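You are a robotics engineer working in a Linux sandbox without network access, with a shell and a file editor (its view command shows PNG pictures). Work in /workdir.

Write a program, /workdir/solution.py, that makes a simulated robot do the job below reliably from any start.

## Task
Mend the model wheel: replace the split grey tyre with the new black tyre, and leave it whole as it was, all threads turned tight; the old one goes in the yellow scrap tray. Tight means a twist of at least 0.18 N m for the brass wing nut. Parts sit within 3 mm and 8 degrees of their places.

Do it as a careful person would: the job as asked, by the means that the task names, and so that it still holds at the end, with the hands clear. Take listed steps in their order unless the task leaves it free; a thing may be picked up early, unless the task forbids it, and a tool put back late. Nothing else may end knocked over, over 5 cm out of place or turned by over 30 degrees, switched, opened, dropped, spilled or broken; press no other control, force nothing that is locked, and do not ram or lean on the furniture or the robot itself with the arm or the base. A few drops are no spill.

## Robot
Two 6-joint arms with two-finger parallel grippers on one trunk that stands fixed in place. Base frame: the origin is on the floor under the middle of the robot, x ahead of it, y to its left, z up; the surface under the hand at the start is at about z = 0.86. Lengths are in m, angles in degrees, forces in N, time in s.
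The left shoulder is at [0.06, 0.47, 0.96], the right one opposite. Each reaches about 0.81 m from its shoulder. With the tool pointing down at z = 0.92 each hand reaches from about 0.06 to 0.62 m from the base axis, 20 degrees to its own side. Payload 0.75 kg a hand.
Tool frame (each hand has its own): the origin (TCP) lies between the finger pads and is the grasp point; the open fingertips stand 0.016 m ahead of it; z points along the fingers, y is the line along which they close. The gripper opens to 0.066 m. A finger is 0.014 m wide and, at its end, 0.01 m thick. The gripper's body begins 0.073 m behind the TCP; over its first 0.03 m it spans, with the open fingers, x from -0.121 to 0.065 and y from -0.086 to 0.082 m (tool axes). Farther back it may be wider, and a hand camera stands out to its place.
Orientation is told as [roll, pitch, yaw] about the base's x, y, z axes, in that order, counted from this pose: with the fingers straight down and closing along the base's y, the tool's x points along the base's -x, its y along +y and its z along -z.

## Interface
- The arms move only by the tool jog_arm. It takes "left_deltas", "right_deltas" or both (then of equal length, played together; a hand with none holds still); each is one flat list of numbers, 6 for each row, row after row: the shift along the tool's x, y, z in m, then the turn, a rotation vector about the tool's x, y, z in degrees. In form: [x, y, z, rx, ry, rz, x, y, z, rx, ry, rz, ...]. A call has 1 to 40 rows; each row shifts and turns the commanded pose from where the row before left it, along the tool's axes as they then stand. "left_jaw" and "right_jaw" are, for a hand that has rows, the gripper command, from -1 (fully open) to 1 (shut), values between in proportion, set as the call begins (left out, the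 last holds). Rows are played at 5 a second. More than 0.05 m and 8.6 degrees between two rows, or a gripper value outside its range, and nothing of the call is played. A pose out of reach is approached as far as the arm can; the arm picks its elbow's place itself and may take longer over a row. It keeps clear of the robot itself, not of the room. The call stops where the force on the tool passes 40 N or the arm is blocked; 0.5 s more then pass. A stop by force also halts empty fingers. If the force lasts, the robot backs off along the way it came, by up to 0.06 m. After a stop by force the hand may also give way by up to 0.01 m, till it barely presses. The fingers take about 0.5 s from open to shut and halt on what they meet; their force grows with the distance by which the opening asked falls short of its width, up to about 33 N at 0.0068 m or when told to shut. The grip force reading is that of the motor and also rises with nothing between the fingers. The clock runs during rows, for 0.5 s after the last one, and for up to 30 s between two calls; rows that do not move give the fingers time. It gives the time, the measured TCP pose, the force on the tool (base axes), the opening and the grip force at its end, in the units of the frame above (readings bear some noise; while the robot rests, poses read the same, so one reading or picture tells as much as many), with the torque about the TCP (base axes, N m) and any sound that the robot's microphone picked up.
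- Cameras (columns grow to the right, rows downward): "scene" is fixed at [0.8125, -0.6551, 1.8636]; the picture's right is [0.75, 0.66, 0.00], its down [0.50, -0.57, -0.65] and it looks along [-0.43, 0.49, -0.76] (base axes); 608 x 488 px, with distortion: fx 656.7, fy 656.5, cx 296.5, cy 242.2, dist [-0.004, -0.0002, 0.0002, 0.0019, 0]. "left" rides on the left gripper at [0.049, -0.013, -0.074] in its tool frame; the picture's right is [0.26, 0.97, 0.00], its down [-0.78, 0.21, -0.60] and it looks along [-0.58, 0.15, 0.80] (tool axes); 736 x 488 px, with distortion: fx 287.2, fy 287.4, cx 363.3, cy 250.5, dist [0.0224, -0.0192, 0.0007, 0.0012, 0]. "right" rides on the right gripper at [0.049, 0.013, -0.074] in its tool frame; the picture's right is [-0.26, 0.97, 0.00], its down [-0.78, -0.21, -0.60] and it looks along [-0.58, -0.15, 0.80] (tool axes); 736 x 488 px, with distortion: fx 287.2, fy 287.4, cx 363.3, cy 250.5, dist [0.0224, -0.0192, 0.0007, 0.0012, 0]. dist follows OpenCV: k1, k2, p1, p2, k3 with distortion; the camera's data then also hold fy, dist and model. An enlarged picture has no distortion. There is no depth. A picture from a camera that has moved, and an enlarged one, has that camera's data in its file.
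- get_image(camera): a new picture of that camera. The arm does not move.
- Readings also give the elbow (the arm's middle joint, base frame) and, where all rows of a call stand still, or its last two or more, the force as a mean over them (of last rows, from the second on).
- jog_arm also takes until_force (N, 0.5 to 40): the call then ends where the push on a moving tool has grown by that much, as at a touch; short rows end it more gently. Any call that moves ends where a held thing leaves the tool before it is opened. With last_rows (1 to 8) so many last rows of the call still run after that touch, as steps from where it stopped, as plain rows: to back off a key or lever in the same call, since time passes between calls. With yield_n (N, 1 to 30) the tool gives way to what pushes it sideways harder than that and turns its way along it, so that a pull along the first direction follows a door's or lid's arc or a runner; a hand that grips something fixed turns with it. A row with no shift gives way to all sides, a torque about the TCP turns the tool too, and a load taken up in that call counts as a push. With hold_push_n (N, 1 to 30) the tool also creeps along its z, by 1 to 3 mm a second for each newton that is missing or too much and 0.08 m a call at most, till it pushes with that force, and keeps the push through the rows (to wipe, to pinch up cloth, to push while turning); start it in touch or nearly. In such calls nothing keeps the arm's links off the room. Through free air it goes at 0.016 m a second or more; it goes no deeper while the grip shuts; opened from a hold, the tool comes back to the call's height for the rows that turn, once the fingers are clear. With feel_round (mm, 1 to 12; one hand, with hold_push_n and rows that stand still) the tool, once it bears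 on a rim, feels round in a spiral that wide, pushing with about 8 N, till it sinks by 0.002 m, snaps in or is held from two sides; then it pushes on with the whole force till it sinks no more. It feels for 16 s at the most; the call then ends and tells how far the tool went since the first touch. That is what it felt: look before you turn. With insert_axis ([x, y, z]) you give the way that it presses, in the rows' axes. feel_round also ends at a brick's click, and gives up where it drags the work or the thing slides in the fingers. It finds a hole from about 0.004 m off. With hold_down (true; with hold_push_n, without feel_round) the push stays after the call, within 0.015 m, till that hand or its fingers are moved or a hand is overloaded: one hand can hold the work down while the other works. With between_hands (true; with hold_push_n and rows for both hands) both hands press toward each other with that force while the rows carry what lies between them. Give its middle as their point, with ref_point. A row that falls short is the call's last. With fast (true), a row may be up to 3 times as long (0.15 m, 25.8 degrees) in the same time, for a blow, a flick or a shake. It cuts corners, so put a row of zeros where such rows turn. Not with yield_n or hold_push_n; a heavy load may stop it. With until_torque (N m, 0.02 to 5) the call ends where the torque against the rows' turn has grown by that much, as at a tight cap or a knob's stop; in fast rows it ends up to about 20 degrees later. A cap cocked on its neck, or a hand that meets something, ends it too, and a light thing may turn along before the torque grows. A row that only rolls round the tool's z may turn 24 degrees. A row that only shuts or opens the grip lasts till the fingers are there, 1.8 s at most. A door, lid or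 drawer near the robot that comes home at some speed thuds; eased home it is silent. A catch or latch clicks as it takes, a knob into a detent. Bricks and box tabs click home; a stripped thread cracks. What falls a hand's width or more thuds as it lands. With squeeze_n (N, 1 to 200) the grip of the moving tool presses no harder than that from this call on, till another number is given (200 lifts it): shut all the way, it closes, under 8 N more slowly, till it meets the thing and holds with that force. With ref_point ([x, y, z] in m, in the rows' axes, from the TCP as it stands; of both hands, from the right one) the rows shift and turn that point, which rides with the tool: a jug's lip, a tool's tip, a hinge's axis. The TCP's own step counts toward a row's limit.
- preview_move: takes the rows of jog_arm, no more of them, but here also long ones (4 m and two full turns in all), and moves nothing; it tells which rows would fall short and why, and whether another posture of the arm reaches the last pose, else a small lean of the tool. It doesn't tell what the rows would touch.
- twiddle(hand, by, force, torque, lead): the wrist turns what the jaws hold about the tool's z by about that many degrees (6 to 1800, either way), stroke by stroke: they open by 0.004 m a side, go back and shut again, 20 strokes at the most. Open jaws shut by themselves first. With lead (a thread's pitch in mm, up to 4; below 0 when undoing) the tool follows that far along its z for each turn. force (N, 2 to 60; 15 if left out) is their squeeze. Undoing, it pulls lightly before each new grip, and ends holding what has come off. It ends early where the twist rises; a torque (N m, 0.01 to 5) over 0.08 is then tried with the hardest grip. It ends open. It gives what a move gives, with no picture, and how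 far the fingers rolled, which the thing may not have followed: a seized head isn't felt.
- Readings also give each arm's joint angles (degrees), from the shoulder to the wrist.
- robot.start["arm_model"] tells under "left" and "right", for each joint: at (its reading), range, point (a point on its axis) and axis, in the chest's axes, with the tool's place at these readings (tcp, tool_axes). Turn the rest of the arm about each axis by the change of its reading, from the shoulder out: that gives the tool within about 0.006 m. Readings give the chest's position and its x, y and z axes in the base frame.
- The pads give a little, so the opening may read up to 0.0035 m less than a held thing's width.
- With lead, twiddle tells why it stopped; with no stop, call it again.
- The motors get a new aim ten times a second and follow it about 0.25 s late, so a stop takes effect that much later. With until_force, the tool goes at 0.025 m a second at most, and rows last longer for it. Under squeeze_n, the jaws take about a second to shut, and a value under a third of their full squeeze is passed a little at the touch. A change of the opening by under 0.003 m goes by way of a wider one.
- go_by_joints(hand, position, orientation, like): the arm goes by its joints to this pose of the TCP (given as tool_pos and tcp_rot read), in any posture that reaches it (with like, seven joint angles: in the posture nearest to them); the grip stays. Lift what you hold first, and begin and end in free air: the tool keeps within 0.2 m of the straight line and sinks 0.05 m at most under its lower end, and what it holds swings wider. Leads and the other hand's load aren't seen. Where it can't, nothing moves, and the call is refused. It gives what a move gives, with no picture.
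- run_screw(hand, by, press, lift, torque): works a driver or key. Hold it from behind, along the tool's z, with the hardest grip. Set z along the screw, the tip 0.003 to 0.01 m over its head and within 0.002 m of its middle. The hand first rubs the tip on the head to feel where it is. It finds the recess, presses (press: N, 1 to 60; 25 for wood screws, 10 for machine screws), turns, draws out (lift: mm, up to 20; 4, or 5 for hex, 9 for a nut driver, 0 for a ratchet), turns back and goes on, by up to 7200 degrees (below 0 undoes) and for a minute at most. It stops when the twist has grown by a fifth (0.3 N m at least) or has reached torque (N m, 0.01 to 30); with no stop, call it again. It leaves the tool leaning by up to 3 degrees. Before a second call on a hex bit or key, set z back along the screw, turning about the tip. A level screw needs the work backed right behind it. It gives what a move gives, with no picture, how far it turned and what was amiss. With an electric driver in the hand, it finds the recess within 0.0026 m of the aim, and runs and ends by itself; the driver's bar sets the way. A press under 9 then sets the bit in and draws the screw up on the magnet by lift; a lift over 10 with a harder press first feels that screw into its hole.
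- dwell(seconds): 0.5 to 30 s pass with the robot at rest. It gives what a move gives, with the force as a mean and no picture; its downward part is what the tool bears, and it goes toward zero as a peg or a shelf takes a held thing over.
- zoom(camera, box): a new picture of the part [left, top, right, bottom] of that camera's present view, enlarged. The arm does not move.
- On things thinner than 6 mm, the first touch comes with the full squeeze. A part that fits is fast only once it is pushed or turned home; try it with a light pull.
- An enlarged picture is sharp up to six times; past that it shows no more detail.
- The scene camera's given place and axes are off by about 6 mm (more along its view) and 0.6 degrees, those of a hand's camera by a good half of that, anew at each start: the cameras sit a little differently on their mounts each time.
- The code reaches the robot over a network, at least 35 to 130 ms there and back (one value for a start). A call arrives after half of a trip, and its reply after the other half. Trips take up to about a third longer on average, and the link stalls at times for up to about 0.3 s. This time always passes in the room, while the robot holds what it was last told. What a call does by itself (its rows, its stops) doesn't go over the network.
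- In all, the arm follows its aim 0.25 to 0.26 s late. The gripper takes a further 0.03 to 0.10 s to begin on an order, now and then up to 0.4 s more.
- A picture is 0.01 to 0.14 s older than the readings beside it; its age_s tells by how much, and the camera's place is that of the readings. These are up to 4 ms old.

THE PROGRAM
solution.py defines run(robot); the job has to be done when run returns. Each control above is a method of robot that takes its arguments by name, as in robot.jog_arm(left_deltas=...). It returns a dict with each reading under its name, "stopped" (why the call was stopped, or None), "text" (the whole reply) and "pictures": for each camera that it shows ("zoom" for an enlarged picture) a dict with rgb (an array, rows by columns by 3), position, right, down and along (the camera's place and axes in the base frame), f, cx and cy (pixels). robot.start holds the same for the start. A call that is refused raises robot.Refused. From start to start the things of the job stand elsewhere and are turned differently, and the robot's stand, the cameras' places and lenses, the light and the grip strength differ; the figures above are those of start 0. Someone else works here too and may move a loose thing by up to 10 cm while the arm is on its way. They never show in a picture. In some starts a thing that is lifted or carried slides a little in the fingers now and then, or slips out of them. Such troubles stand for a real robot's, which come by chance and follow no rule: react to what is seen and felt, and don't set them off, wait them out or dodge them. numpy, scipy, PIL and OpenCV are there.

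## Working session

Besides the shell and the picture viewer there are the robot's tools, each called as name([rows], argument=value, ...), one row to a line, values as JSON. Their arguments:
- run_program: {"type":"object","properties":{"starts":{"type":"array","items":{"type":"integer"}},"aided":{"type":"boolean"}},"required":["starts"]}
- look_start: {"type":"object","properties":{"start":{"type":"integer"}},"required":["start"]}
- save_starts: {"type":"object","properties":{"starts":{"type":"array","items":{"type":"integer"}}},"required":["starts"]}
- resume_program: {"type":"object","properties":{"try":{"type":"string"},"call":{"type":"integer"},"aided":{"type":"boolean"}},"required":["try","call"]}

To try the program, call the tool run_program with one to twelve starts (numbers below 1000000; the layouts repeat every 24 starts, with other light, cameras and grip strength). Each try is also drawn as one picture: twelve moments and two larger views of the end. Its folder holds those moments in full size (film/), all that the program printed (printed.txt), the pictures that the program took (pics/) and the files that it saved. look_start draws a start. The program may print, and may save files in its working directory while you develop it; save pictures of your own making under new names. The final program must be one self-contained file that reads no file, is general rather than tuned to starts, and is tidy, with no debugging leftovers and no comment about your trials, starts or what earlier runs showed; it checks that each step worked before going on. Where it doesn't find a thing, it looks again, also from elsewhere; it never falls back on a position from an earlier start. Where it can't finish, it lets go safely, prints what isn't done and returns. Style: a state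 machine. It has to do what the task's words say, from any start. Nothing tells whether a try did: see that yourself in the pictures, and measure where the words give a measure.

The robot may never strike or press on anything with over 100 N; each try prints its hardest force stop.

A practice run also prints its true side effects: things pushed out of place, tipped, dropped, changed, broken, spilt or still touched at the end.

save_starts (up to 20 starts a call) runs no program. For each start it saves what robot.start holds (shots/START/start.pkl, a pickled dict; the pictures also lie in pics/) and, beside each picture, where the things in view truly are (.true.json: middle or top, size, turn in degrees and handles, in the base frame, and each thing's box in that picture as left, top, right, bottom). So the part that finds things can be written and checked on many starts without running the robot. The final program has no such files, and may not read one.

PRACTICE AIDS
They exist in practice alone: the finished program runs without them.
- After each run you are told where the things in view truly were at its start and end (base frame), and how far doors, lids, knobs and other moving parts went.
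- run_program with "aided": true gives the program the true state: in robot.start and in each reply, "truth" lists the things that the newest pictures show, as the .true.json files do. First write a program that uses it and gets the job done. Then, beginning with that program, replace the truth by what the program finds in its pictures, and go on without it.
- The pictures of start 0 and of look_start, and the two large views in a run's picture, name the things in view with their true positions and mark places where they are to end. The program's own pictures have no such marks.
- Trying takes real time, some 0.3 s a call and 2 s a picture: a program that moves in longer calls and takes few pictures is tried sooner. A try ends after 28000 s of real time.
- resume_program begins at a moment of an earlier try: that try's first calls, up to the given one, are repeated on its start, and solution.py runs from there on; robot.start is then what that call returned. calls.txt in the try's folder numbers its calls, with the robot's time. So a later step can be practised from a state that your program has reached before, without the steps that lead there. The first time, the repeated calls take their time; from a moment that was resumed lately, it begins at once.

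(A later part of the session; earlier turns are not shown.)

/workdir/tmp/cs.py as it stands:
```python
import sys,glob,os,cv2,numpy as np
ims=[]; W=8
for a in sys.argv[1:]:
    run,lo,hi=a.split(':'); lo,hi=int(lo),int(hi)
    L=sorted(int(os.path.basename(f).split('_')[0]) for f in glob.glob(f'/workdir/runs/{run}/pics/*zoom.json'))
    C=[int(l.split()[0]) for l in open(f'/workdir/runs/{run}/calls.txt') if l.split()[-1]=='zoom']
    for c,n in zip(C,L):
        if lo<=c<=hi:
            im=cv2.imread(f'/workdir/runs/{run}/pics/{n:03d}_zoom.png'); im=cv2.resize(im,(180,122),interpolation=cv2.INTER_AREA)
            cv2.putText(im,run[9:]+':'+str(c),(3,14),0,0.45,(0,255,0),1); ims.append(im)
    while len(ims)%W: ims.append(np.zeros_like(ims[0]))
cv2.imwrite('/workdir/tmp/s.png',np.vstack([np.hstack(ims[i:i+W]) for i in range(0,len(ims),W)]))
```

run_program(starts=[130,138,139,140,141,142], aided=false)

```text
start 130: the program ran to its end; ended at 910 s after 777 calls; force stops 0; side effects: none; picture: runs/056_start130/film.png
truly, at the start (base frame, m): new black tyre middle [0.336, -0.115, 0.872], turned -154.0 degrees; red bead ring middle [0.4, 0.03, 0.922], turned -90.0 degrees; brass wing nut middle [0.4, 0.03, 0.935], turned -90.0 degrees; split grey tyre middle [0.4, 0.03, 0.906], turned -90.0 degrees; yellow scrap tray top [0.403, 0.166, 0.864], turned -69.0 degrees; yellow scrap tray middle [0.403, 0.166, 0.872], turned -69.0 degrees; right catch of the spare battery middle [0.596, 0.05, 0.919], slid to -0.0 (shut 0.0, open 0.003); failed grey print with shifted layers middle [0.556, -0.069, 0.867], turned 164.0 degrees; battery charger plug middle [0.65, 0.248, 0.96], turned 0.0 degrees; spare drill battery middle [0.63, 0.05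, 0.918], turned 0.0 degrees; battery charger cord middle [0.625, 0.19, 0.874]; battery charger middle [0.63, 0.03, 0.884], turned 0.0 degrees; left catch of the spare battery middle [0.664, 0.05, 0.919], slid to -0.0 (shut 0.0, open 0.003)
truly, at the end (base frame, m): new black tyre middle [0.4, 0.03, 0.906], turned -123.0 degrees; red bead ring middle [0.4, 0.031, 0.922], turned 166.0 degrees; brass wing nut middle [0.4, 0.03, 0.934], turned -134.0 degrees; split grey tyre middle [0.404, 0.168, 0.876], turned -38.0 degrees; yellow scrap tray top [0.403, 0.166, 0.864], turned -69.0 degrees; yellow scrap tray middle [0.403, 0.166, 0.872], turned -69.0 degrees; white USB test lamp middle [0.597, -0.419, 0.864], turned 105.0 degrees; battery charger plug middle [0.65, 0.248, 0.96], turned 0.0 degrees
truly, parts that move: right catch of the spare battery slides from 0 (shut) to 3 (open) mm: -0 at the start, -0 to -0 on the way, -0 at the end; left catch of the spare battery slides from 0 (shut) to 3 (open) mm: -0 at the start, -0 to -0 on the way, -0 at the end
Mishap: the bead ring is not as it should be
Done: the new tyre is on, the wing nut is tight and the old tyre is in the tray.

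start 138: the program ran to its end; ended at 782 s after 679 calls; force stops 0; side effects: none; picture: runs/056_start138/film.png
truly, at the start (base frame, m): new black tyre middle [0.427, 0.035, 0.872], turned 33.0 degrees; red bead ring middle [0.4, 0.13, 0.922], turned -90.0 degrees; brass wing nut middle [0.4, 0.13, 0.935], turned -90.0 degrees; split grey tyre middle [0.4, 0.13, 0.906], turned -90.0 degrees; yellow scrap tray top [0.379, 0.256, 0.864], turned -88.0 degrees; yellow scrap tray middle [0.379, 0.256, 0.872], turned -88.0 degrees; battery charger plug middle [0.65, 0.348, 0.96], turned 0.0 degrees; battery charger cord middle [0.624, 0.29, 0.874]; failed grey print with shifted layers middle [0.556, 0.031, 0.867], turned 164.0 degrees; spare drill battery middle [0.63, 0.15, 0.918], turned 0.0 degrees; battery charger middle [0.63, 0.13, 0.884], turned 0.0 degrees; wooden backing block middle [0.65, -0.09, 0.879], turned 94.0 degrees
truly, at the end (base frame, m): new black tyre middle [0.4, 0.131, 0.906], turned -36.0 degrees; red bead ring middle [0.4, 0.131, 0.922], turned -46.0 degrees; brass wing nut middle [0.4, 0.13, 0.934], turned -153.0 degrees; split grey tyre middle [0.381, 0.258, 0.876], turned -45.0 degrees; yellow scrap tray top [0.379, 0.256, 0.864], turned -88.0 degrees; yellow scrap tray middle [0.379, 0.256, 0.872], turned -88.0 degrees; battery charger plug middle [0.65, 0.348, 0.96], turned 0.0 degrees; white USB test lamp middle [0.597, -0.319, 0.864], turned 105.0 degrees; battery charger cord middle [0.624, 0.29, 0.874]; tin with an alcohol pad middle [0.585, -0.68, 0.867], turned 87.0 degrees
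truly, parts that move: right catch of the spare battery slides from 0 (shut) to 3 (open) mm: -0 at the start, -0 to -0 on the way, -0 at the end
Done: the new tyre is on, the wing nut is tight and the old tyre is in the tray.

start 139: the program ran to its end; ended at 944 s after 862 calls; force stops 0; side effects: none; picture: runs/056_start139/film.png
truly, at the start (base frame, m): new black tyre middle [0.463, -0.184, 0.872], turned -45.0 degrees; red bead ring middle [0.4, 0.03, 0.922], turned -90.0 degrees; brass wing nut middle [0.4, 0.03, 0.935], turned -90.0 degrees; split grey tyre middle [0.4, 0.03, 0.906], turned -90.0 degrees; yellow scrap tray top [0.461, 0.157, 0.864], turned -113.0 degrees; yellow scrap tray middle [0.461, 0.157, 0.872], turned -113.0 degrees; failed grey print with shifted layers middle [0.556, -0.069, 0.867], turned 164.0 degrees; right catch of the spare battery middle [0.596, 0.05, 0.919], slid to -0.0 (shut 0.0, open 0.003); wooden backing block middle [0.65, -0.19, 0.879], turned 94.0 degrees; spare drill battery middle [0.63, 0.05, 0.918], turned 0.0 degrees; battery charger plug middle [0.65, 0.248, 0.96], turned 0.0 degrees; battery charger middle [0.63, 0.03, 0.884], turned 0.0 degrees; battery charger cord middle [0.625, 0.19, 0.874]; left catch of the spare battery middle [0.663, 0.05, 0.919], slid to -0.0 (shut 0.0, open 0.003)
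truly, at the end (base frame, m): new black tyre middle [0.4, 0.03, 0.906], turned 35.0 degrees; red bead ring middle [0.4, 0.03, 0.922], turned -70.0 degrees; brass wing nut middle [0.4, 0.03, 0.934], turned -134.0 degrees; split grey tyre middle [0.462, 0.157, 0.876], turned -49.0 degrees; yellow scrap tray top [0.461, 0.157, 0.864], turned -113.0 degrees; white USB test lamp middle [0.597, -0.419, 0.864], turned 105.0 degrees; yellow scrap tray middle [0.461, 0.157, 0.872], turned -113.0 degrees; battery charger plug middle [0.65, 0.248, 0.96], turned 0.0 degrees
truly, parts that move: right catch of the spare battery slides from 0 (shut) to 3 (open) mm: -0 at the start, -0 to -0 on the way, -0 at the end; left catch of the spare battery slides from 0 (shut) to 3 (open) mm: -0 at the start, -0 to -0 on the way, -0 at the end
Done: the new tyre is on, the wing nut is tight and the old tyre is in the tray.

start 140: the program ran to its end; ended at 1144 s after 1099 calls; force stops 0; side effects: none; picture: runs/056_start140/film.png
truly, at the start (base frame, m): new black tyre middle [0.469, -0.015, 0.872], turned 165.0 degrees; red bead ring middle [0.4, 0.08, 0.922], turned -90.0 degrees; brass wing nut middle [0.4, 0.08, 0.935], turned -90.0 degrees; split grey tyre middle [0.4, 0.08, 0.906], turned -90.0 degrees; yellow scrap tray top [0.432, 0.205, 0.864], turned -79.0 degrees; yellow scrap tray middle [0.432, 0.205, 0.872], turned -79.0 degrees; failed grey print with shifted layers middle [0.556, -0.019, 0.867], turned 164.0 degrees; battery charger plug middle [0.65, 0.298, 0.96], turned 0.0 degrees; spare drill battery middle [0.63, 0.1, 0.918], turned 0.0 degrees; battery charger middle [0.63, 0.08, 0.884], turned 0.0 degrees; battery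 charger cord middle [0.625, 0.24, 0.874]; wooden backing block middle [0.65, -0.14, 0.879], turned 94.0 degrees
truly, at the end (base frame, m): new black tyre middle [0.4, 0.08, 0.906], turned 137.0 degrees; red bead ring middle [0.4, 0.08, 0.922], turned -60.0 degrees; brass wing nut middle [0.4, 0.08, 0.934], turned -131.0 degrees; split grey tyre middle [0.443, 0.206, 0.876], turned -46.0 degrees; yellow scrap tray top [0.432, 0.205, 0.864], turned -79.0 degrees; yellow scrap tray middle [0.432, 0.205, 0.872], turned -79.0 degrees; white USB test lamp middle [0.597, -0.369, 0.864], turned 105.0 degrees; battery charger plug middle [0.65, 0.298, 0.96], turned 0.0 degrees; battery charger cord middle [0.625, 0.24, 0.874]
truly, parts that move: right catch of the spare battery slides from 0 (shut) to 3 (open) mm: -0 at the start, -0 to -0 on the way, -0 at the end
Mishap: the black tyre does not go onto the axle
Done: the new tyre is on, the wing nut is tight and the old tyre is in the tray.

start 141: the program ran to its end; ended at 892 s after 788 calls; force stops 0; side effects: none; picture: runs/056_start141/film.png
truly, at the start (base frame, m): new black tyre middle [0.322, 0.032, 0.872], turned -43.0 degrees; red bead ring middle [0.4, 0.03, 0.922], turned -90.0 degrees; brass wing nut middle [0.4, 0.03, 0.935], turned -90.0 degrees; split grey tyre middle [0.4, 0.03, 0.906], turned -90.0 degrees; yellow scrap tray top [0.407, 0.186, 0.864], turned -125.0 degrees; yellow scrap tray middle [0.407, 0.186, 0.872], turned -125.0 degrees; battery charger plug middle [0.65, 0.248, 0.96], turned 0.0 degrees; battery charger cord middle [0.625, 0.19, 0.874]; right catch of the spare battery middle [0.596, 0.05, 0.919], slid to -0.0 (shut 0.0, open 0.003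); failed grey print with shifted layers middle [0.556, -0.069, 0.867], turned 164.0 degrees; spare drill battery middle [0.63, 0.05, 0.918], turned 0.0 degrees; battery charger middle [0.63, 0.03, 0.884], turned 0.0 degrees
truly, at the end (base frame, m): new black tyre middle [0.4, 0.03, 0.906], turned -104.0 degrees; red bead ring middle [0.4, 0.031, 0.922], turned -149.0 degrees; brass wing nut middle [0.4, 0.03, 0.934], turned 51.0 degrees; split grey tyre middle [0.404, 0.186, 0.876], turned -37.0 degrees; yellow scrap tray top [0.407, 0.186, 0.864], turned -125.0 degrees; yellow scrap tray middle [0.407, 0.186, 0.872], turned -125.0 degrees; white USB test lamp middle [0.597, -0.419, 0.864], turned 105.0 degrees; battery charger plug middle [0.65, 0.248, 0.96], turned 0.0 degrees
truly, parts that move: right catch of the spare battery slides from 0 (shut) to 3 (open) mm: -0 at the start, -0 to -0 on the way, -0 at the end
Done: the new tyre is on, the wing nut is tight and the old tyre is in the tray.

start 142: the program ran to its end; ended at 1053 s after 899 calls; force stops 0; side effects: none; picture: runs/056_start142/film.png
truly, at the start (base frame, m): new black tyre middle [0.472, -0.194, 0.872], turned 162.0 degrees; red bead ring middle [0.4, -0.07, 0.922], turned -90.0 degrees; brass wing nut middle [0.4, -0.07, 0.935], turned -90.0 degrees; split grey tyre middle [0.4, -0.07, 0.906], turned -90.0 degrees; yellow scrap tray top [0.479, 0.095, 0.864], turned -56.0 degrees; yellow scrap tray middle [0.479, 0.095, 0.872], turned -56.0 degrees; failed grey print with shifted layers middle [0.556, -0.169, 0.867], turned 164.0 degrees; right catch of the spare battery middle [0.596, -0.05, 0.919], slid to -0.0 (shut 0.0, open 0.003); spare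 drill battery middle [0.63, -0.05, 0.918], turned 0.0 degrees; battery charger plug middle [0.65, 0.148, 0.96], turned 0.0 degrees; battery charger middle [0.63, -0.07, 0.884], turned 0.0 degrees; battery charger cord middle [0.625, 0.09, 0.874]; wooden backing block middle [0.65, -0.29, 0.879], turned 94.0 degrees
truly, at the end (base frame, m): new black tyre middle [0.4, -0.07, 0.906], turned 102.0 degrees; red bead ring middle [0.4, -0.07, 0.922], turned -149.0 degrees; brass wing nut middle [0.4, -0.07, 0.934], turned 148.0 degrees; split grey tyre middle [0.475, 0.103, 0.876], turned -25.0 degrees; yellow scrap tray top [0.479, 0.095, 0.864], turned -56.0 degrees; white USB test lamp middle [0.597, -0.519, 0.864], turned 105.0 degrees; failed grey print with shifted layers middle [0.556, -0.169, 0.867], turned 164.0 degrees; wooden backing block middle [0.65, -0.29, 0.879], turned 94.0 degrees
truly, parts that move: right catch of the spare battery slides from 0 (shut) to 3 (open) mm: -0 at the start, -0 to -0 on the way, -0 at the end
Mishap: stopped in row 5 (right hand): the held thing left the tool; the commanded pose is now the measured one
Done: the new tyre is on, the wing nut is tight and the old tyre is in the tray.
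```

```bash
cd /workdir && md5sum solution.py && python3 tmp/cs.py 056_start140:330:720 056_start142:150:420 056_start130:470:560
```

```text
c0ce5a040d214a1d7599a95b44651b59  solution.py
```

View /workdir/tmp/s.png

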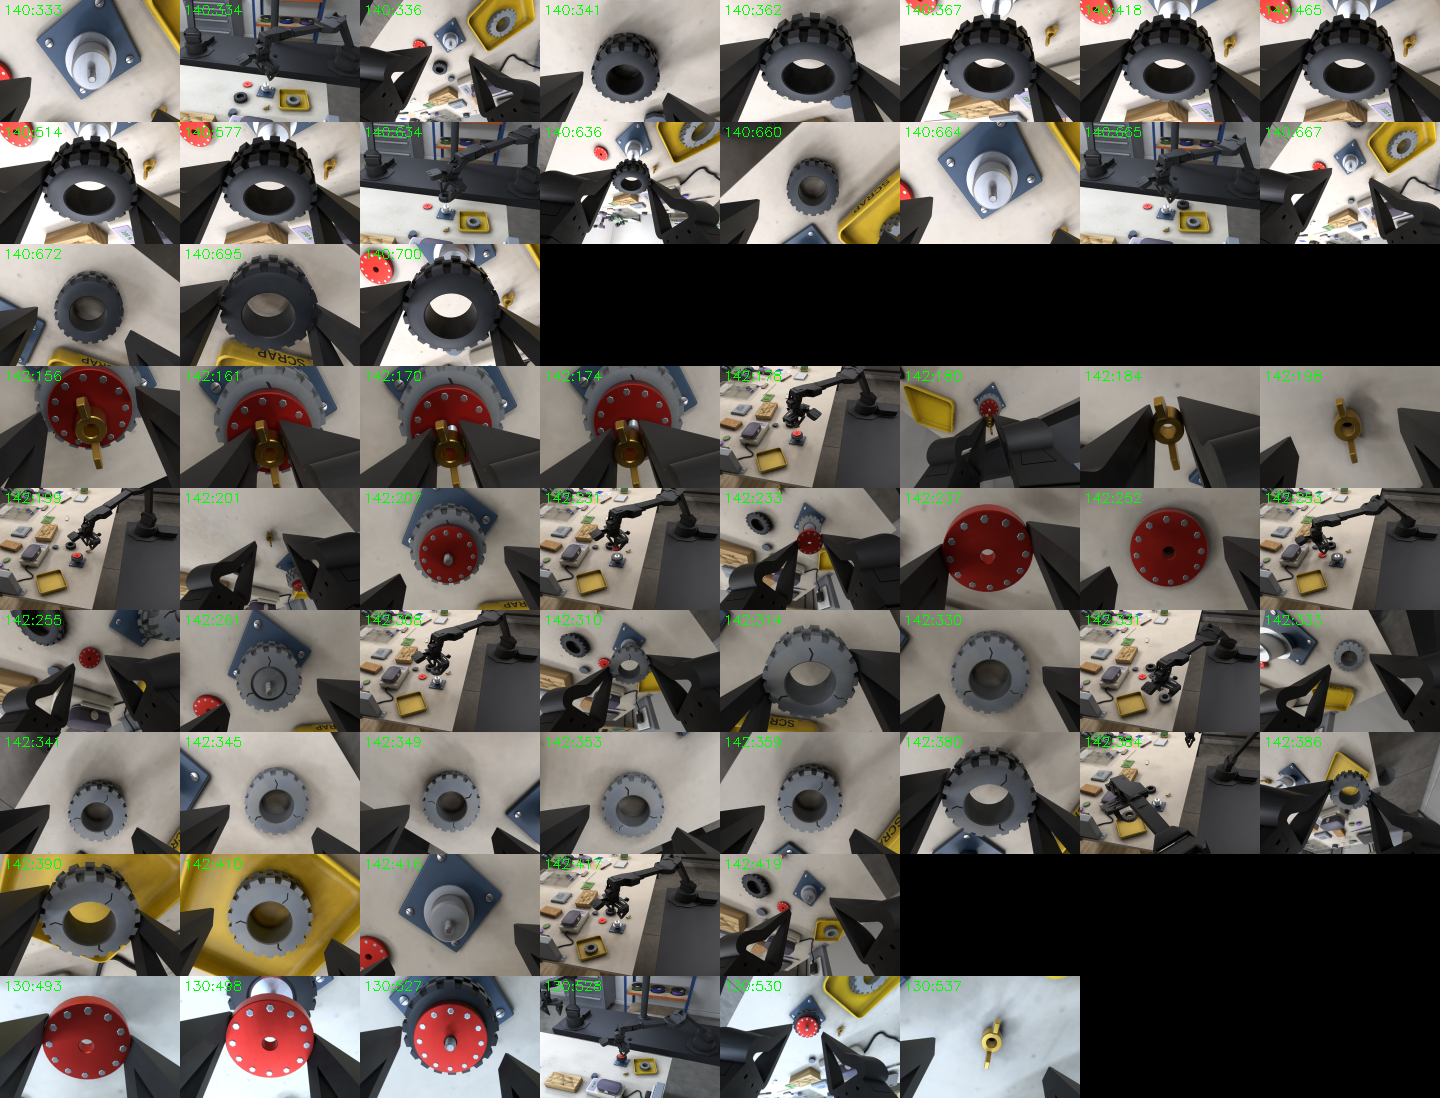

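run_program(starts=[143,144,145,146,147], aided=false)

```text
start 143: the program ran to its end; ended at 969 s after 912 calls; force stops 0; side effects: none; picture: runs/057_start143/film.png
truly, at the start (base frame, m): new black tyre middle [0.419, -0.053, 0.872], turned 41.0 degrees; red bead ring middle [0.45, 0.08, 0.922], turned -90.0 degrees; brass wing nut middle [0.45, 0.08, 0.935], turned -90.0 degrees; split grey tyre middle [0.45, 0.08, 0.906], turned -90.0 degrees; yellow scrap tray top [0.494, 0.198, 0.864], turned -86.0 degrees; yellow scrap tray middle [0.494, 0.198, 0.872], turned -86.0 degrees; right catch of the spare battery middle [0.646, 0.1, 0.919], slid to -0.0 (shut 0.0, open 0.003); failed grey print with shifted layers middle [0.606, -0.019, 0.867], turned 164.0 degrees; spare drill battery middle [0.68, 0.1, 0.918], turned 0.0 degrees; battery charger plug middle [0.7, 0.298, 0.96], turned 0.0 degrees; battery charger cord middle [0.675, 0.24, 0.874]
truly, at the end (base frame, m): new black tyre middle [0.45, 0.08, 0.906], turned 66.0 degrees; red bead ring middle [0.45, 0.079, 0.922], turned -149.0 degrees; brass wing nut middle [0.45, 0.08, 0.934], turned 35.0 degrees; split grey tyre middle [0.497, 0.201, 0.876], turned -44.0 degrees; yellow scrap tray top [0.494, 0.198, 0.864], turned -86.0 degrees; yellow scrap tray middle [0.494, 0.198, 0.872], turned -86.0 degrees; white USB test lamp middle [0.647, -0.369, 0.864], turned 105.0 degrees; battery charger plug middle [0.7, 0.298, 0.96], turned 0.0 degrees
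truly, parts that move: right catch of the spare battery slides from 0 (shut) to 3 (open) mm: -0 at the start, -0 to -0 on the way, -0 at the end; left catch of the spare battery slides from 0 (shut) to 3 (open) mm: -0 at the start, -0 to -0 on the way, -0 at the end
Mishap: stopped in row 2 (left hand): the held thing left the tool; the commanded pose is now the measured one
Mishap: the bead ring is not as it should be
Done: the new tyre is on, the wing nut is tight and the old tyre is in the tray.

start 144: the program ran to its end; ended at 866 s after 782 calls; force stops 0; side effects: none; picture: runs/057_start144/film.png
truly, at the start (base frame, m): new black tyre middle [0.509, -0.176, 0.872], turned 136.0 degrees; red bead ring middle [0.4, -0.17, 0.922], turned -90.0 degrees; brass wing nut middle [0.4, -0.17, 0.935], turned -90.0 degrees; split grey tyre middle [0.4, -0.17, 0.906], turned -90.0 degrees; yellow scrap tray top [0.395, 0.009, 0.864], turned -81.0 degrees; silver wheel rim middle [0.4, -0.17, 0.912], turned -90.0 degrees; failed grey print with shifted layers middle [0.556, -0.269, 0.867], turned 164.0 degrees; spare drill battery middle [0.63, -0.15, 0.918], turned 0.0 degrees; battery charger middle [0.63, -0.17, 0.884], turned 0.0 degrees; yellow scrap tray middle [0.395, 0.009, 0.872], turned -81.0 degrees; wooden backing block middle [0.65, -0.39, 0.879], turned 94.0 degrees; left catch of the spare battery middle [0.664, -0.15, 0.919], slid to -0.0 (shut 0.0, open 0.003)
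truly, at the end (base frame, m): new black tyre middle [0.4, -0.17, 0.906], turned 137.0 degrees; red bead ring middle [0.4, -0.17, 0.922], turned -69.0 degrees; brass wing nut middle [0.4, -0.17, 0.934], turned 167.0 degrees; split grey tyre middle [0.395, 0.011, 0.876], turned -53.0 degrees; yellow scrap tray top [0.395, 0.009, 0.864], turned -81.0 degrees; failed grey print with shifted layers middle [0.556, -0.269, 0.867], turned 164.0 degrees; wooden backing block middle [0.65, -0.39, 0.879], turned 94.0 degrees
truly, parts that move: left catch of the spare battery slides from 0 (shut) to 3 (open) mm: -0 at the start, -0 to -0 on the way, -0 at the end; right catch of the spare battery slides from 0 (shut) to 3 (open) mm: -0 at the start, -0 to -0 on the way, -0 at the end
Mishap: the grey tyre is not seen in the hand
Done: the new tyre is on, the wing nut is tight and the old tyre is in the tray.

start 145: the program ran to its end; ended at 836 s after 691 calls; force stops 0; side effects: none; picture: runs/057_start145/film.png
truly, at the start (base frame, m): new black tyre middle [0.342, -0.13, 0.872], turned -162.0 degrees; red bead ring middle [0.4, -0.07, 0.922], turned -90.0 degrees; brass wing nut middle [0.4, -0.07, 0.935], turned -90.0 degrees; split grey tyre middle [0.4, -0.07, 0.906], turned -90.0 degrees; yellow scrap tray top [0.419, 0.062, 0.864], turned -99.0 degrees; yellow scrap tray middle [0.419, 0.062, 0.872], turned -99.0 degrees; right catch of the spare battery middle [0.597, -0.05, 0.919], slid to -0.0 (shut 0.0, open 0.003); battery charger plug middle [0.65, 0.148, 0.96], turned 0.0 degrees; failed grey print with shifted layers middle [0.556, -0.169, 0.867], turned 164.0 degrees; spare drill battery middle [0.63, -0.05,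 0.918], turned 0.0 degrees; battery charger cord middle [0.625, 0.09, 0.874]; battery charger middle [0.63, -0.07, 0.884], turned 0.0 degrees
truly, at the end (base frame, m): new black tyre middle [0.4, -0.07, 0.906], turned -148.0 degrees; red bead ring middle [0.4, -0.07, 0.922], turned -98.0 degrees; brass wing nut middle [0.4, -0.07, 0.934], turned 156.0 degrees; split grey tyre middle [0.416, 0.057, 0.876], turned -48.0 degrees; yellow scrap tray top [0.419, 0.063, 0.864], turned -99.0 degrees; white USB test lamp middle [0.597, -0.519, 0.864], turned 105.0 degrees
truly, parts that move: right catch of the spare battery slides from 0 (shut) to 3 (open) mm: -0 at the start, -0 to -0 on the way, -0 at the end
Mishap: stopped in row 6 (right hand): the held thing left the tool; the commanded pose is now the measured one
Done: the new tyre is on, the wing nut is tight and the old tyre is in the tray.

start 146: the program ran to its end; ended at 885 s after 755 calls; force stops 0; side effects: none; picture: runs/057_start146/film.png
truly, at the start (base frame, m): new black tyre middle [0.452, -0.194, 0.872], turned -25.0 degrees; red bead ring middle [0.4, 0.03, 0.922], turned -90.0 degrees; brass wing nut middle [0.4, 0.03, 0.935], turned -90.0 degrees; split grey tyre middle [0.4, 0.03, 0.906], turned -90.0 degrees; yellow scrap tray top [0.376, 0.167, 0.864], turned -70.0 degrees; yellow scrap tray middle [0.376, 0.167, 0.872], turned -70.0 degrees; failed grey print with shifted layers middle [0.556, -0.069, 0.867], turned 164.0 degrees; right catch of the spare battery middle [0.596, 0.05, 0.919], slid to -0.0 (shut 0.0, open 0.003); battery charger plug middle [0.65, 0.248, 0.96], turned 0.0 degrees; spare drill battery middle [0.63, 0.05, 0.918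], turned 0.0 degrees; battery charger cord middle [0.625, 0.19, 0.874]; battery charger middle [0.63, 0.03, 0.884], turned 0.0 degrees
truly, at the end (base frame, m): new black tyre middle [0.4, 0.03, 0.906], turned 14.0 degrees; red bead ring middle [0.4, 0.03, 0.922], turned -49.0 degrees; brass wing nut middle [0.4, 0.03, 0.934], turned 51.0 degrees; split grey tyre middle [0.38, 0.166, 0.876], turned -55.0 degrees; yellow scrap tray top [0.376, 0.167, 0.864], turned -70.0 degrees; yellow scrap tray middle [0.376, 0.167, 0.872], turned -70.0 degrees; white USB test lamp middle [0.597, -0.419, 0.864], turned 105.0 degrees; battery charger plug middle [0.65, 0.248, 0.96], turned 0.0 degrees
truly, parts that move: right catch of the spare battery slides from 0 (shut) to 3 (open) mm: -0 at the start, -0 to -0 on the way, -0 at the end
Done: the new tyre is on, the wing nut is tight and the old tyre is in the tray.

start 147: the program ran to its end; ended at 869 s after 784 calls; force stops 0; side effects: none; picture: runs/057_start147/film.png
truly, at the start (base frame, m): new black tyre middle [0.491, -0.095, 0.872], turned -75.0 degrees; red bead ring middle [0.4, -0.07, 0.922], turned -90.0 degrees; brass wing nut middle [0.4, -0.07, 0.935], turned -90.0 degrees; split grey tyre middle [0.4, -0.07, 0.906], turned -90.0 degrees; yellow scrap tray top [0.462, 0.07, 0.864], turned -106.0 degrees; yellow scrap tray middle [0.462, 0.07, 0.872], turned -106.0 degrees; failed grey print with shifted layers middle [0.556, -0.169, 0.867], turned 164.0 degrees; right catch of the spare battery middle [0.597, -0.05, 0.919], slid to -0.0 (shut 0.0, open 0.003); battery charger plug middle [0.65, 0.148, 0.96], turned 0.0 degrees; battery charger cord middle [0.625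, 0.09, 0.874]; spare drill battery middle [0.63, -0.05, 0.918], turned 0.0 degrees; battery charger middle [0.63, -0.07, 0.884], turned 0.0 degrees
truly, at the end (base frame, m): new black tyre middle [0.4, -0.07, 0.906], turned -62.0 degrees; red bead ring middle [0.401, -0.07, 0.922], turned -58.0 degrees; brass wing nut middle [0.4, -0.07, 0.934], turned 161.0 degrees; split grey tyre middle [0.46, 0.068, 0.876], turned -11.0 degrees; yellow scrap tray top [0.462, 0.07, 0.864], turned -106.0 degrees; white USB test lamp middle [0.597, -0.519, 0.864], turned 105.0 degrees; failed grey print with shifted layers middle [0.556, -0.169, 0.867], turned 164.0 degrees; wooden backing block middle [0.65, -0.29, 0.879], turned 94.0 degrees
truly, parts that move: right catch of the spare battery slides from 0 (shut) to 3 (open) mm: -0 at the start, -0 to -0 on the way, -0 at the end; left catch of the spare battery slides from 0 (shut) to 3 (open) mm: -0 at the start, -0 to -0 on the way, -0 at the end
Done: the new tyre is on, the wing nut is tight and the old tyre is in the tray.
```

```bash
cd /workdir && md5sum solution.py tmp/final_v11.py && python3 - <<'E'
import glob,os,cv2,numpy as np
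rows=[]
for run in sorted(glob.glob('runs/05[67]_start*')):
    L=sorted(glob.glob(run+'/pics/*zoom.png'),key=lambda f:int(os.path.basename(f).split('_')[0]))
    ims=[cv2.resize(cv2.imread(f),(180,122),interpolation=cv2.INTER_AREA) for f in (L[-3],L[-2],L[-1])]
    cv2.putText(ims[0],run[-3:],(3,14),0,0.5,(0,255,0),1); rows.append(np.hstack(ims))
rows.append(np.zeros_like(rows[0]))
cv2.imwrite('tmp/ends.png',np.vstack([np.hstack(rows[i:i+3]) for i in range(0,12,3)]))
E
python3 tmp/cs.py 056_start142:420:760 057_start143:175:640 && cp tmp/s.png tmp/s1.png; python3 tmp/cs.py 057_start144:230:420 057_start145:160:560 056_start130:215:490 && cp tmp/s.png tmp/s2.png
```

```text
c0ce5a040d214a1d7599a95b44651b59  solution.py
c0ce5a040d214a1d7599a95b44651b59  tmp/final_v11.py
```

View /workdir/tmp/ends.png

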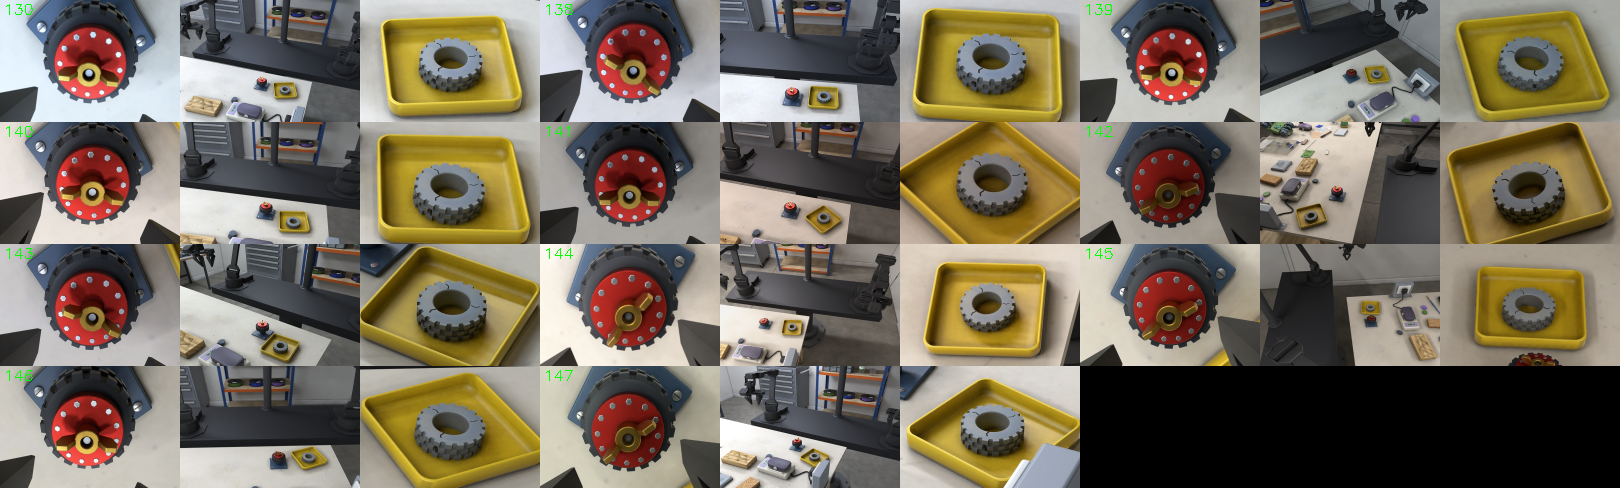

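View /workdir/tmp/s1.png

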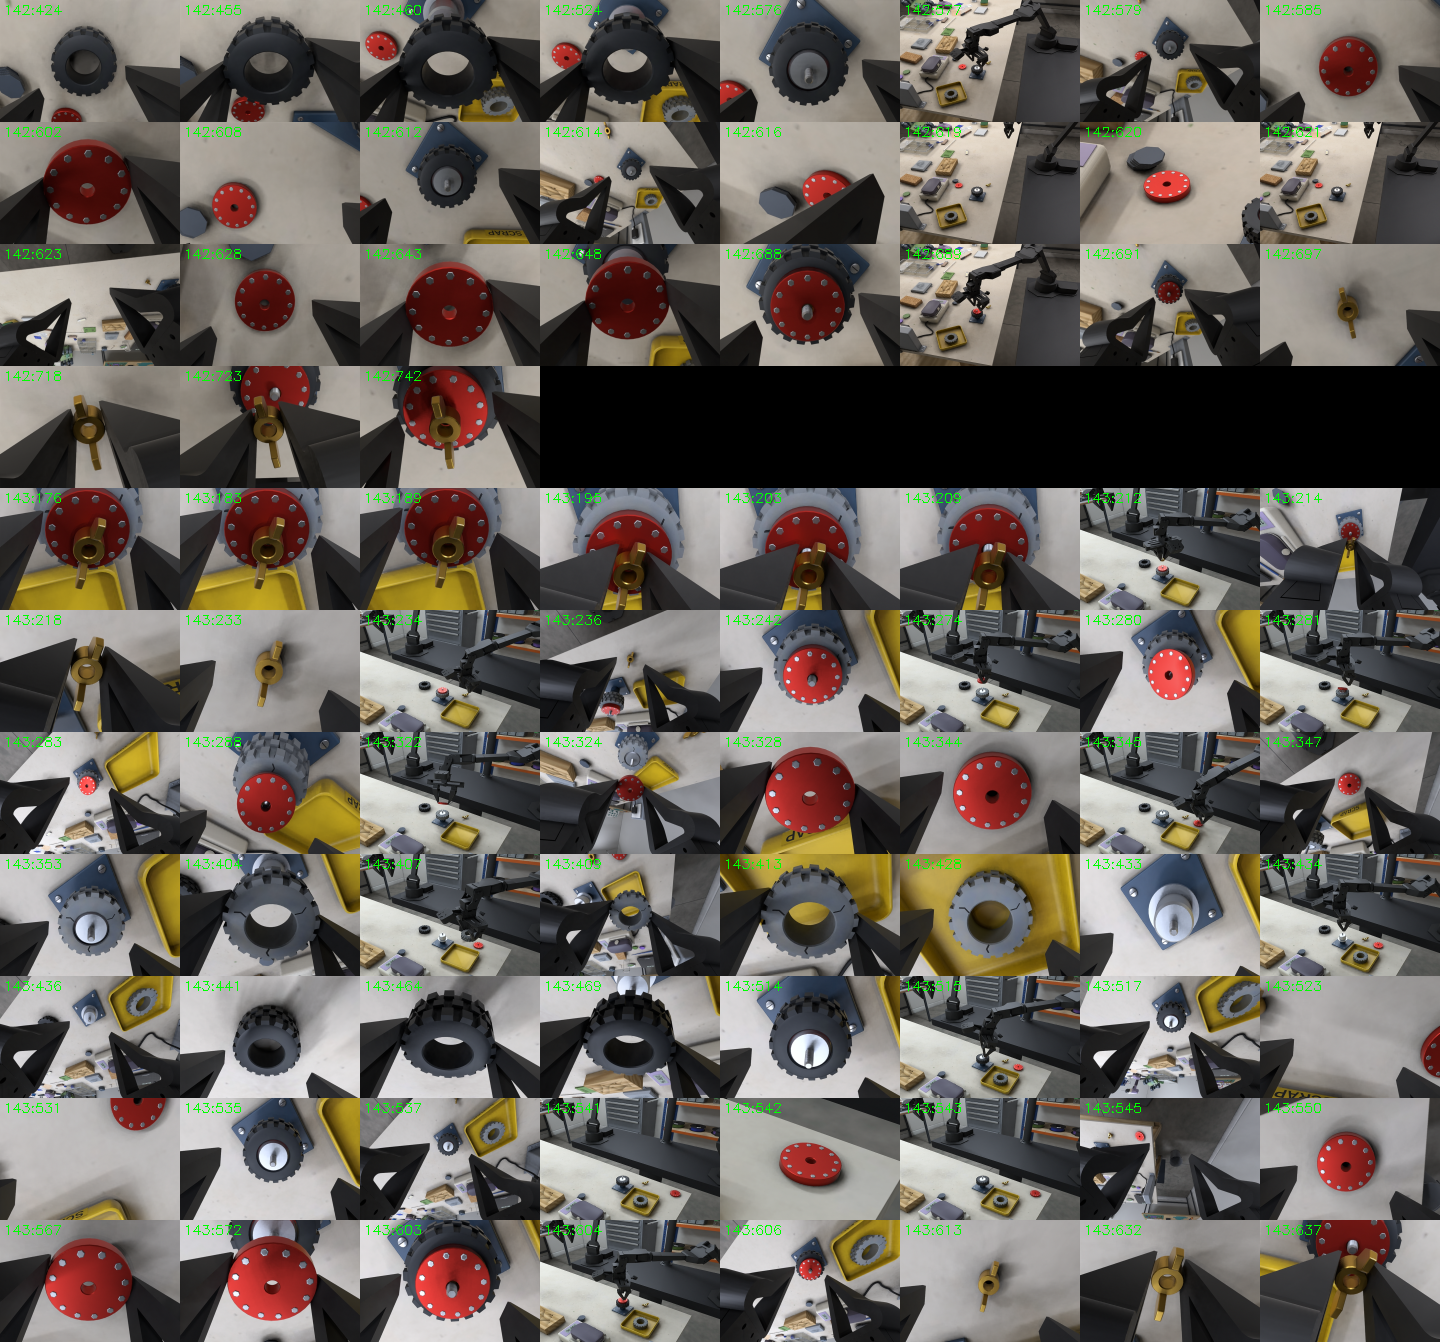

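View /workdir/tmp/s2.png

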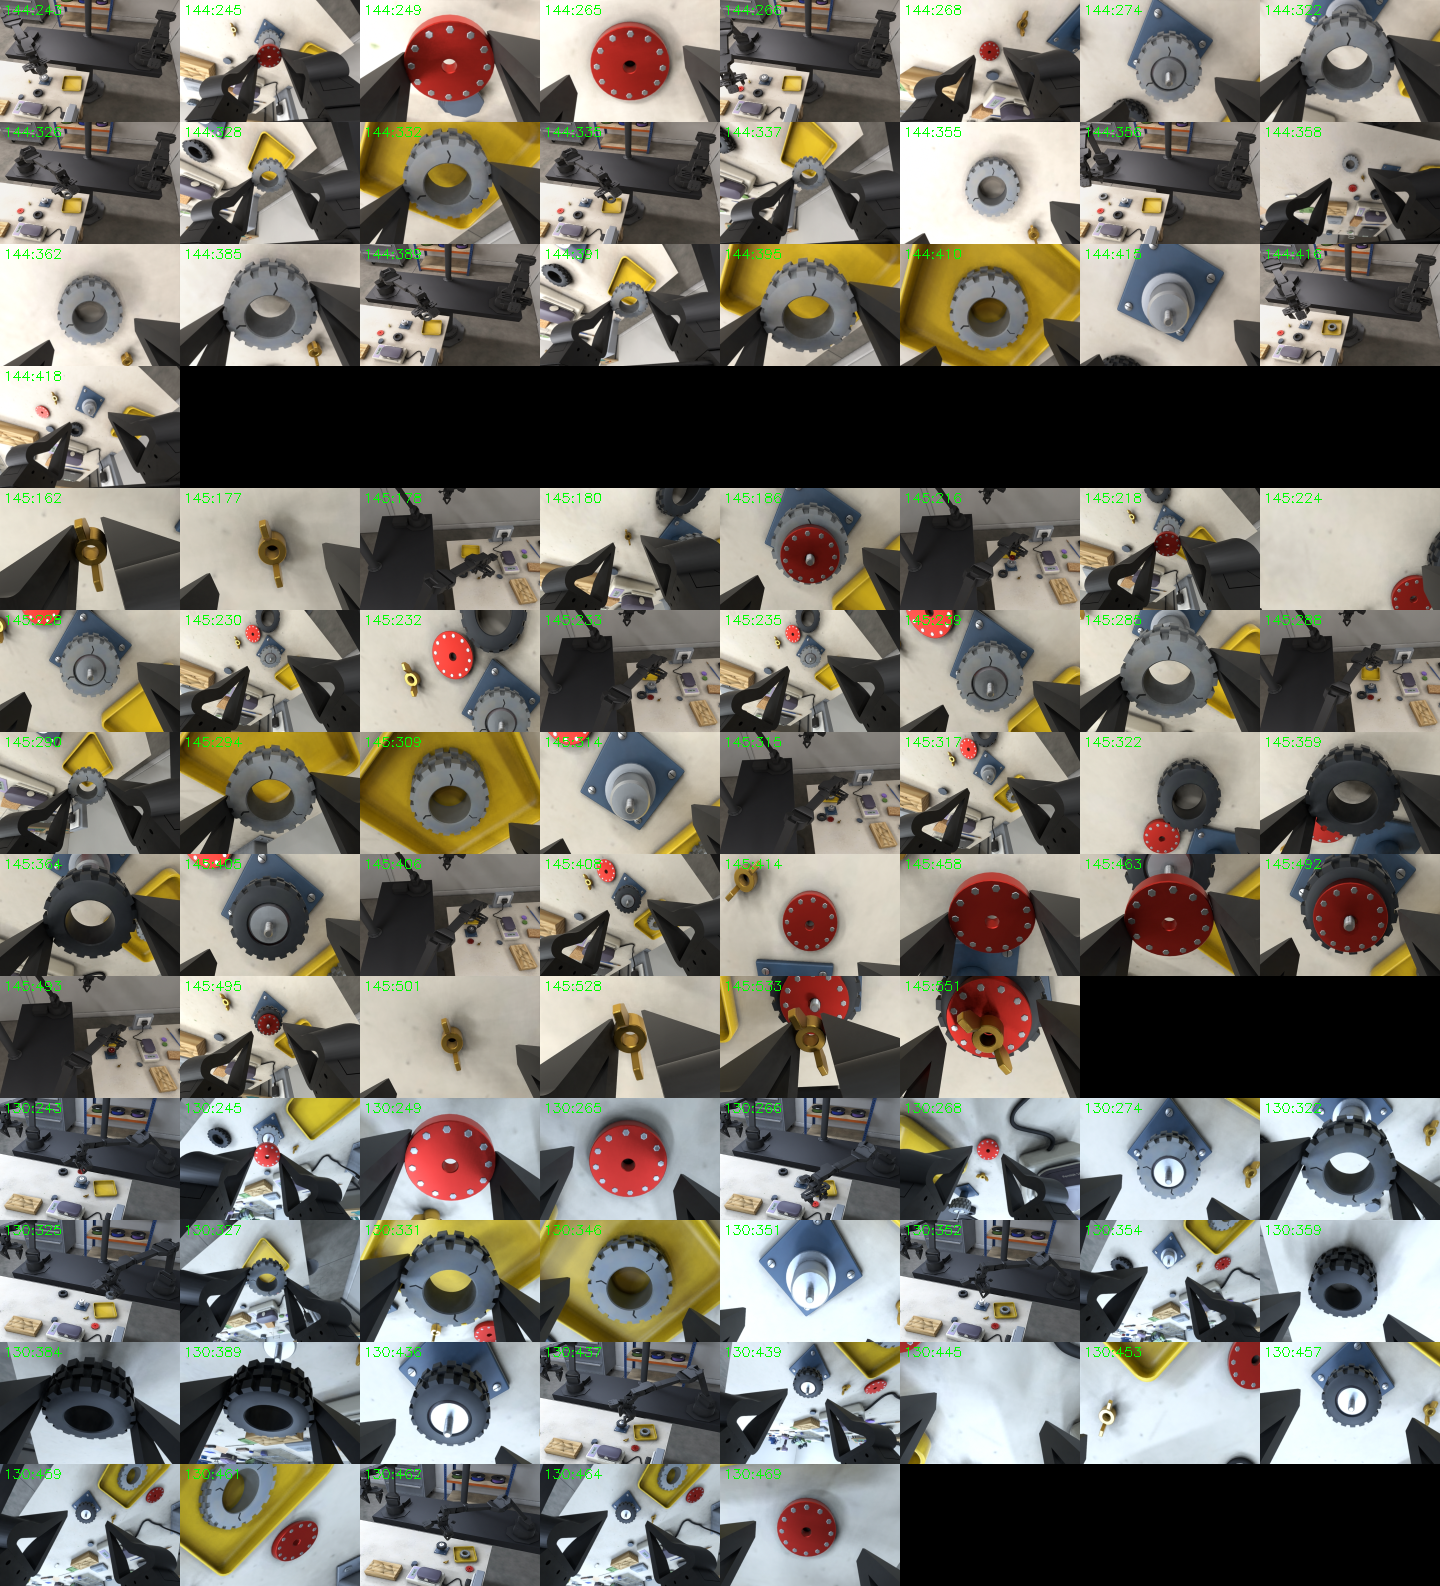

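```bash
cd /workdir && md5sum solution.py tmp/final_v11.py && python3 -m py_compile solution.py && echo compiled && wc -l solution.py && grep -nE "open\(|pickle|truth|imwrite|\.save\(|np\.load" solution.py | head
```

```text
c0ce5a040d214a1d7599a95b44651b59  solution.py
c0ce5a040d214a1d7599a95b44651b59  tmp/final_v11.py
compiled
1617 solution.py
```

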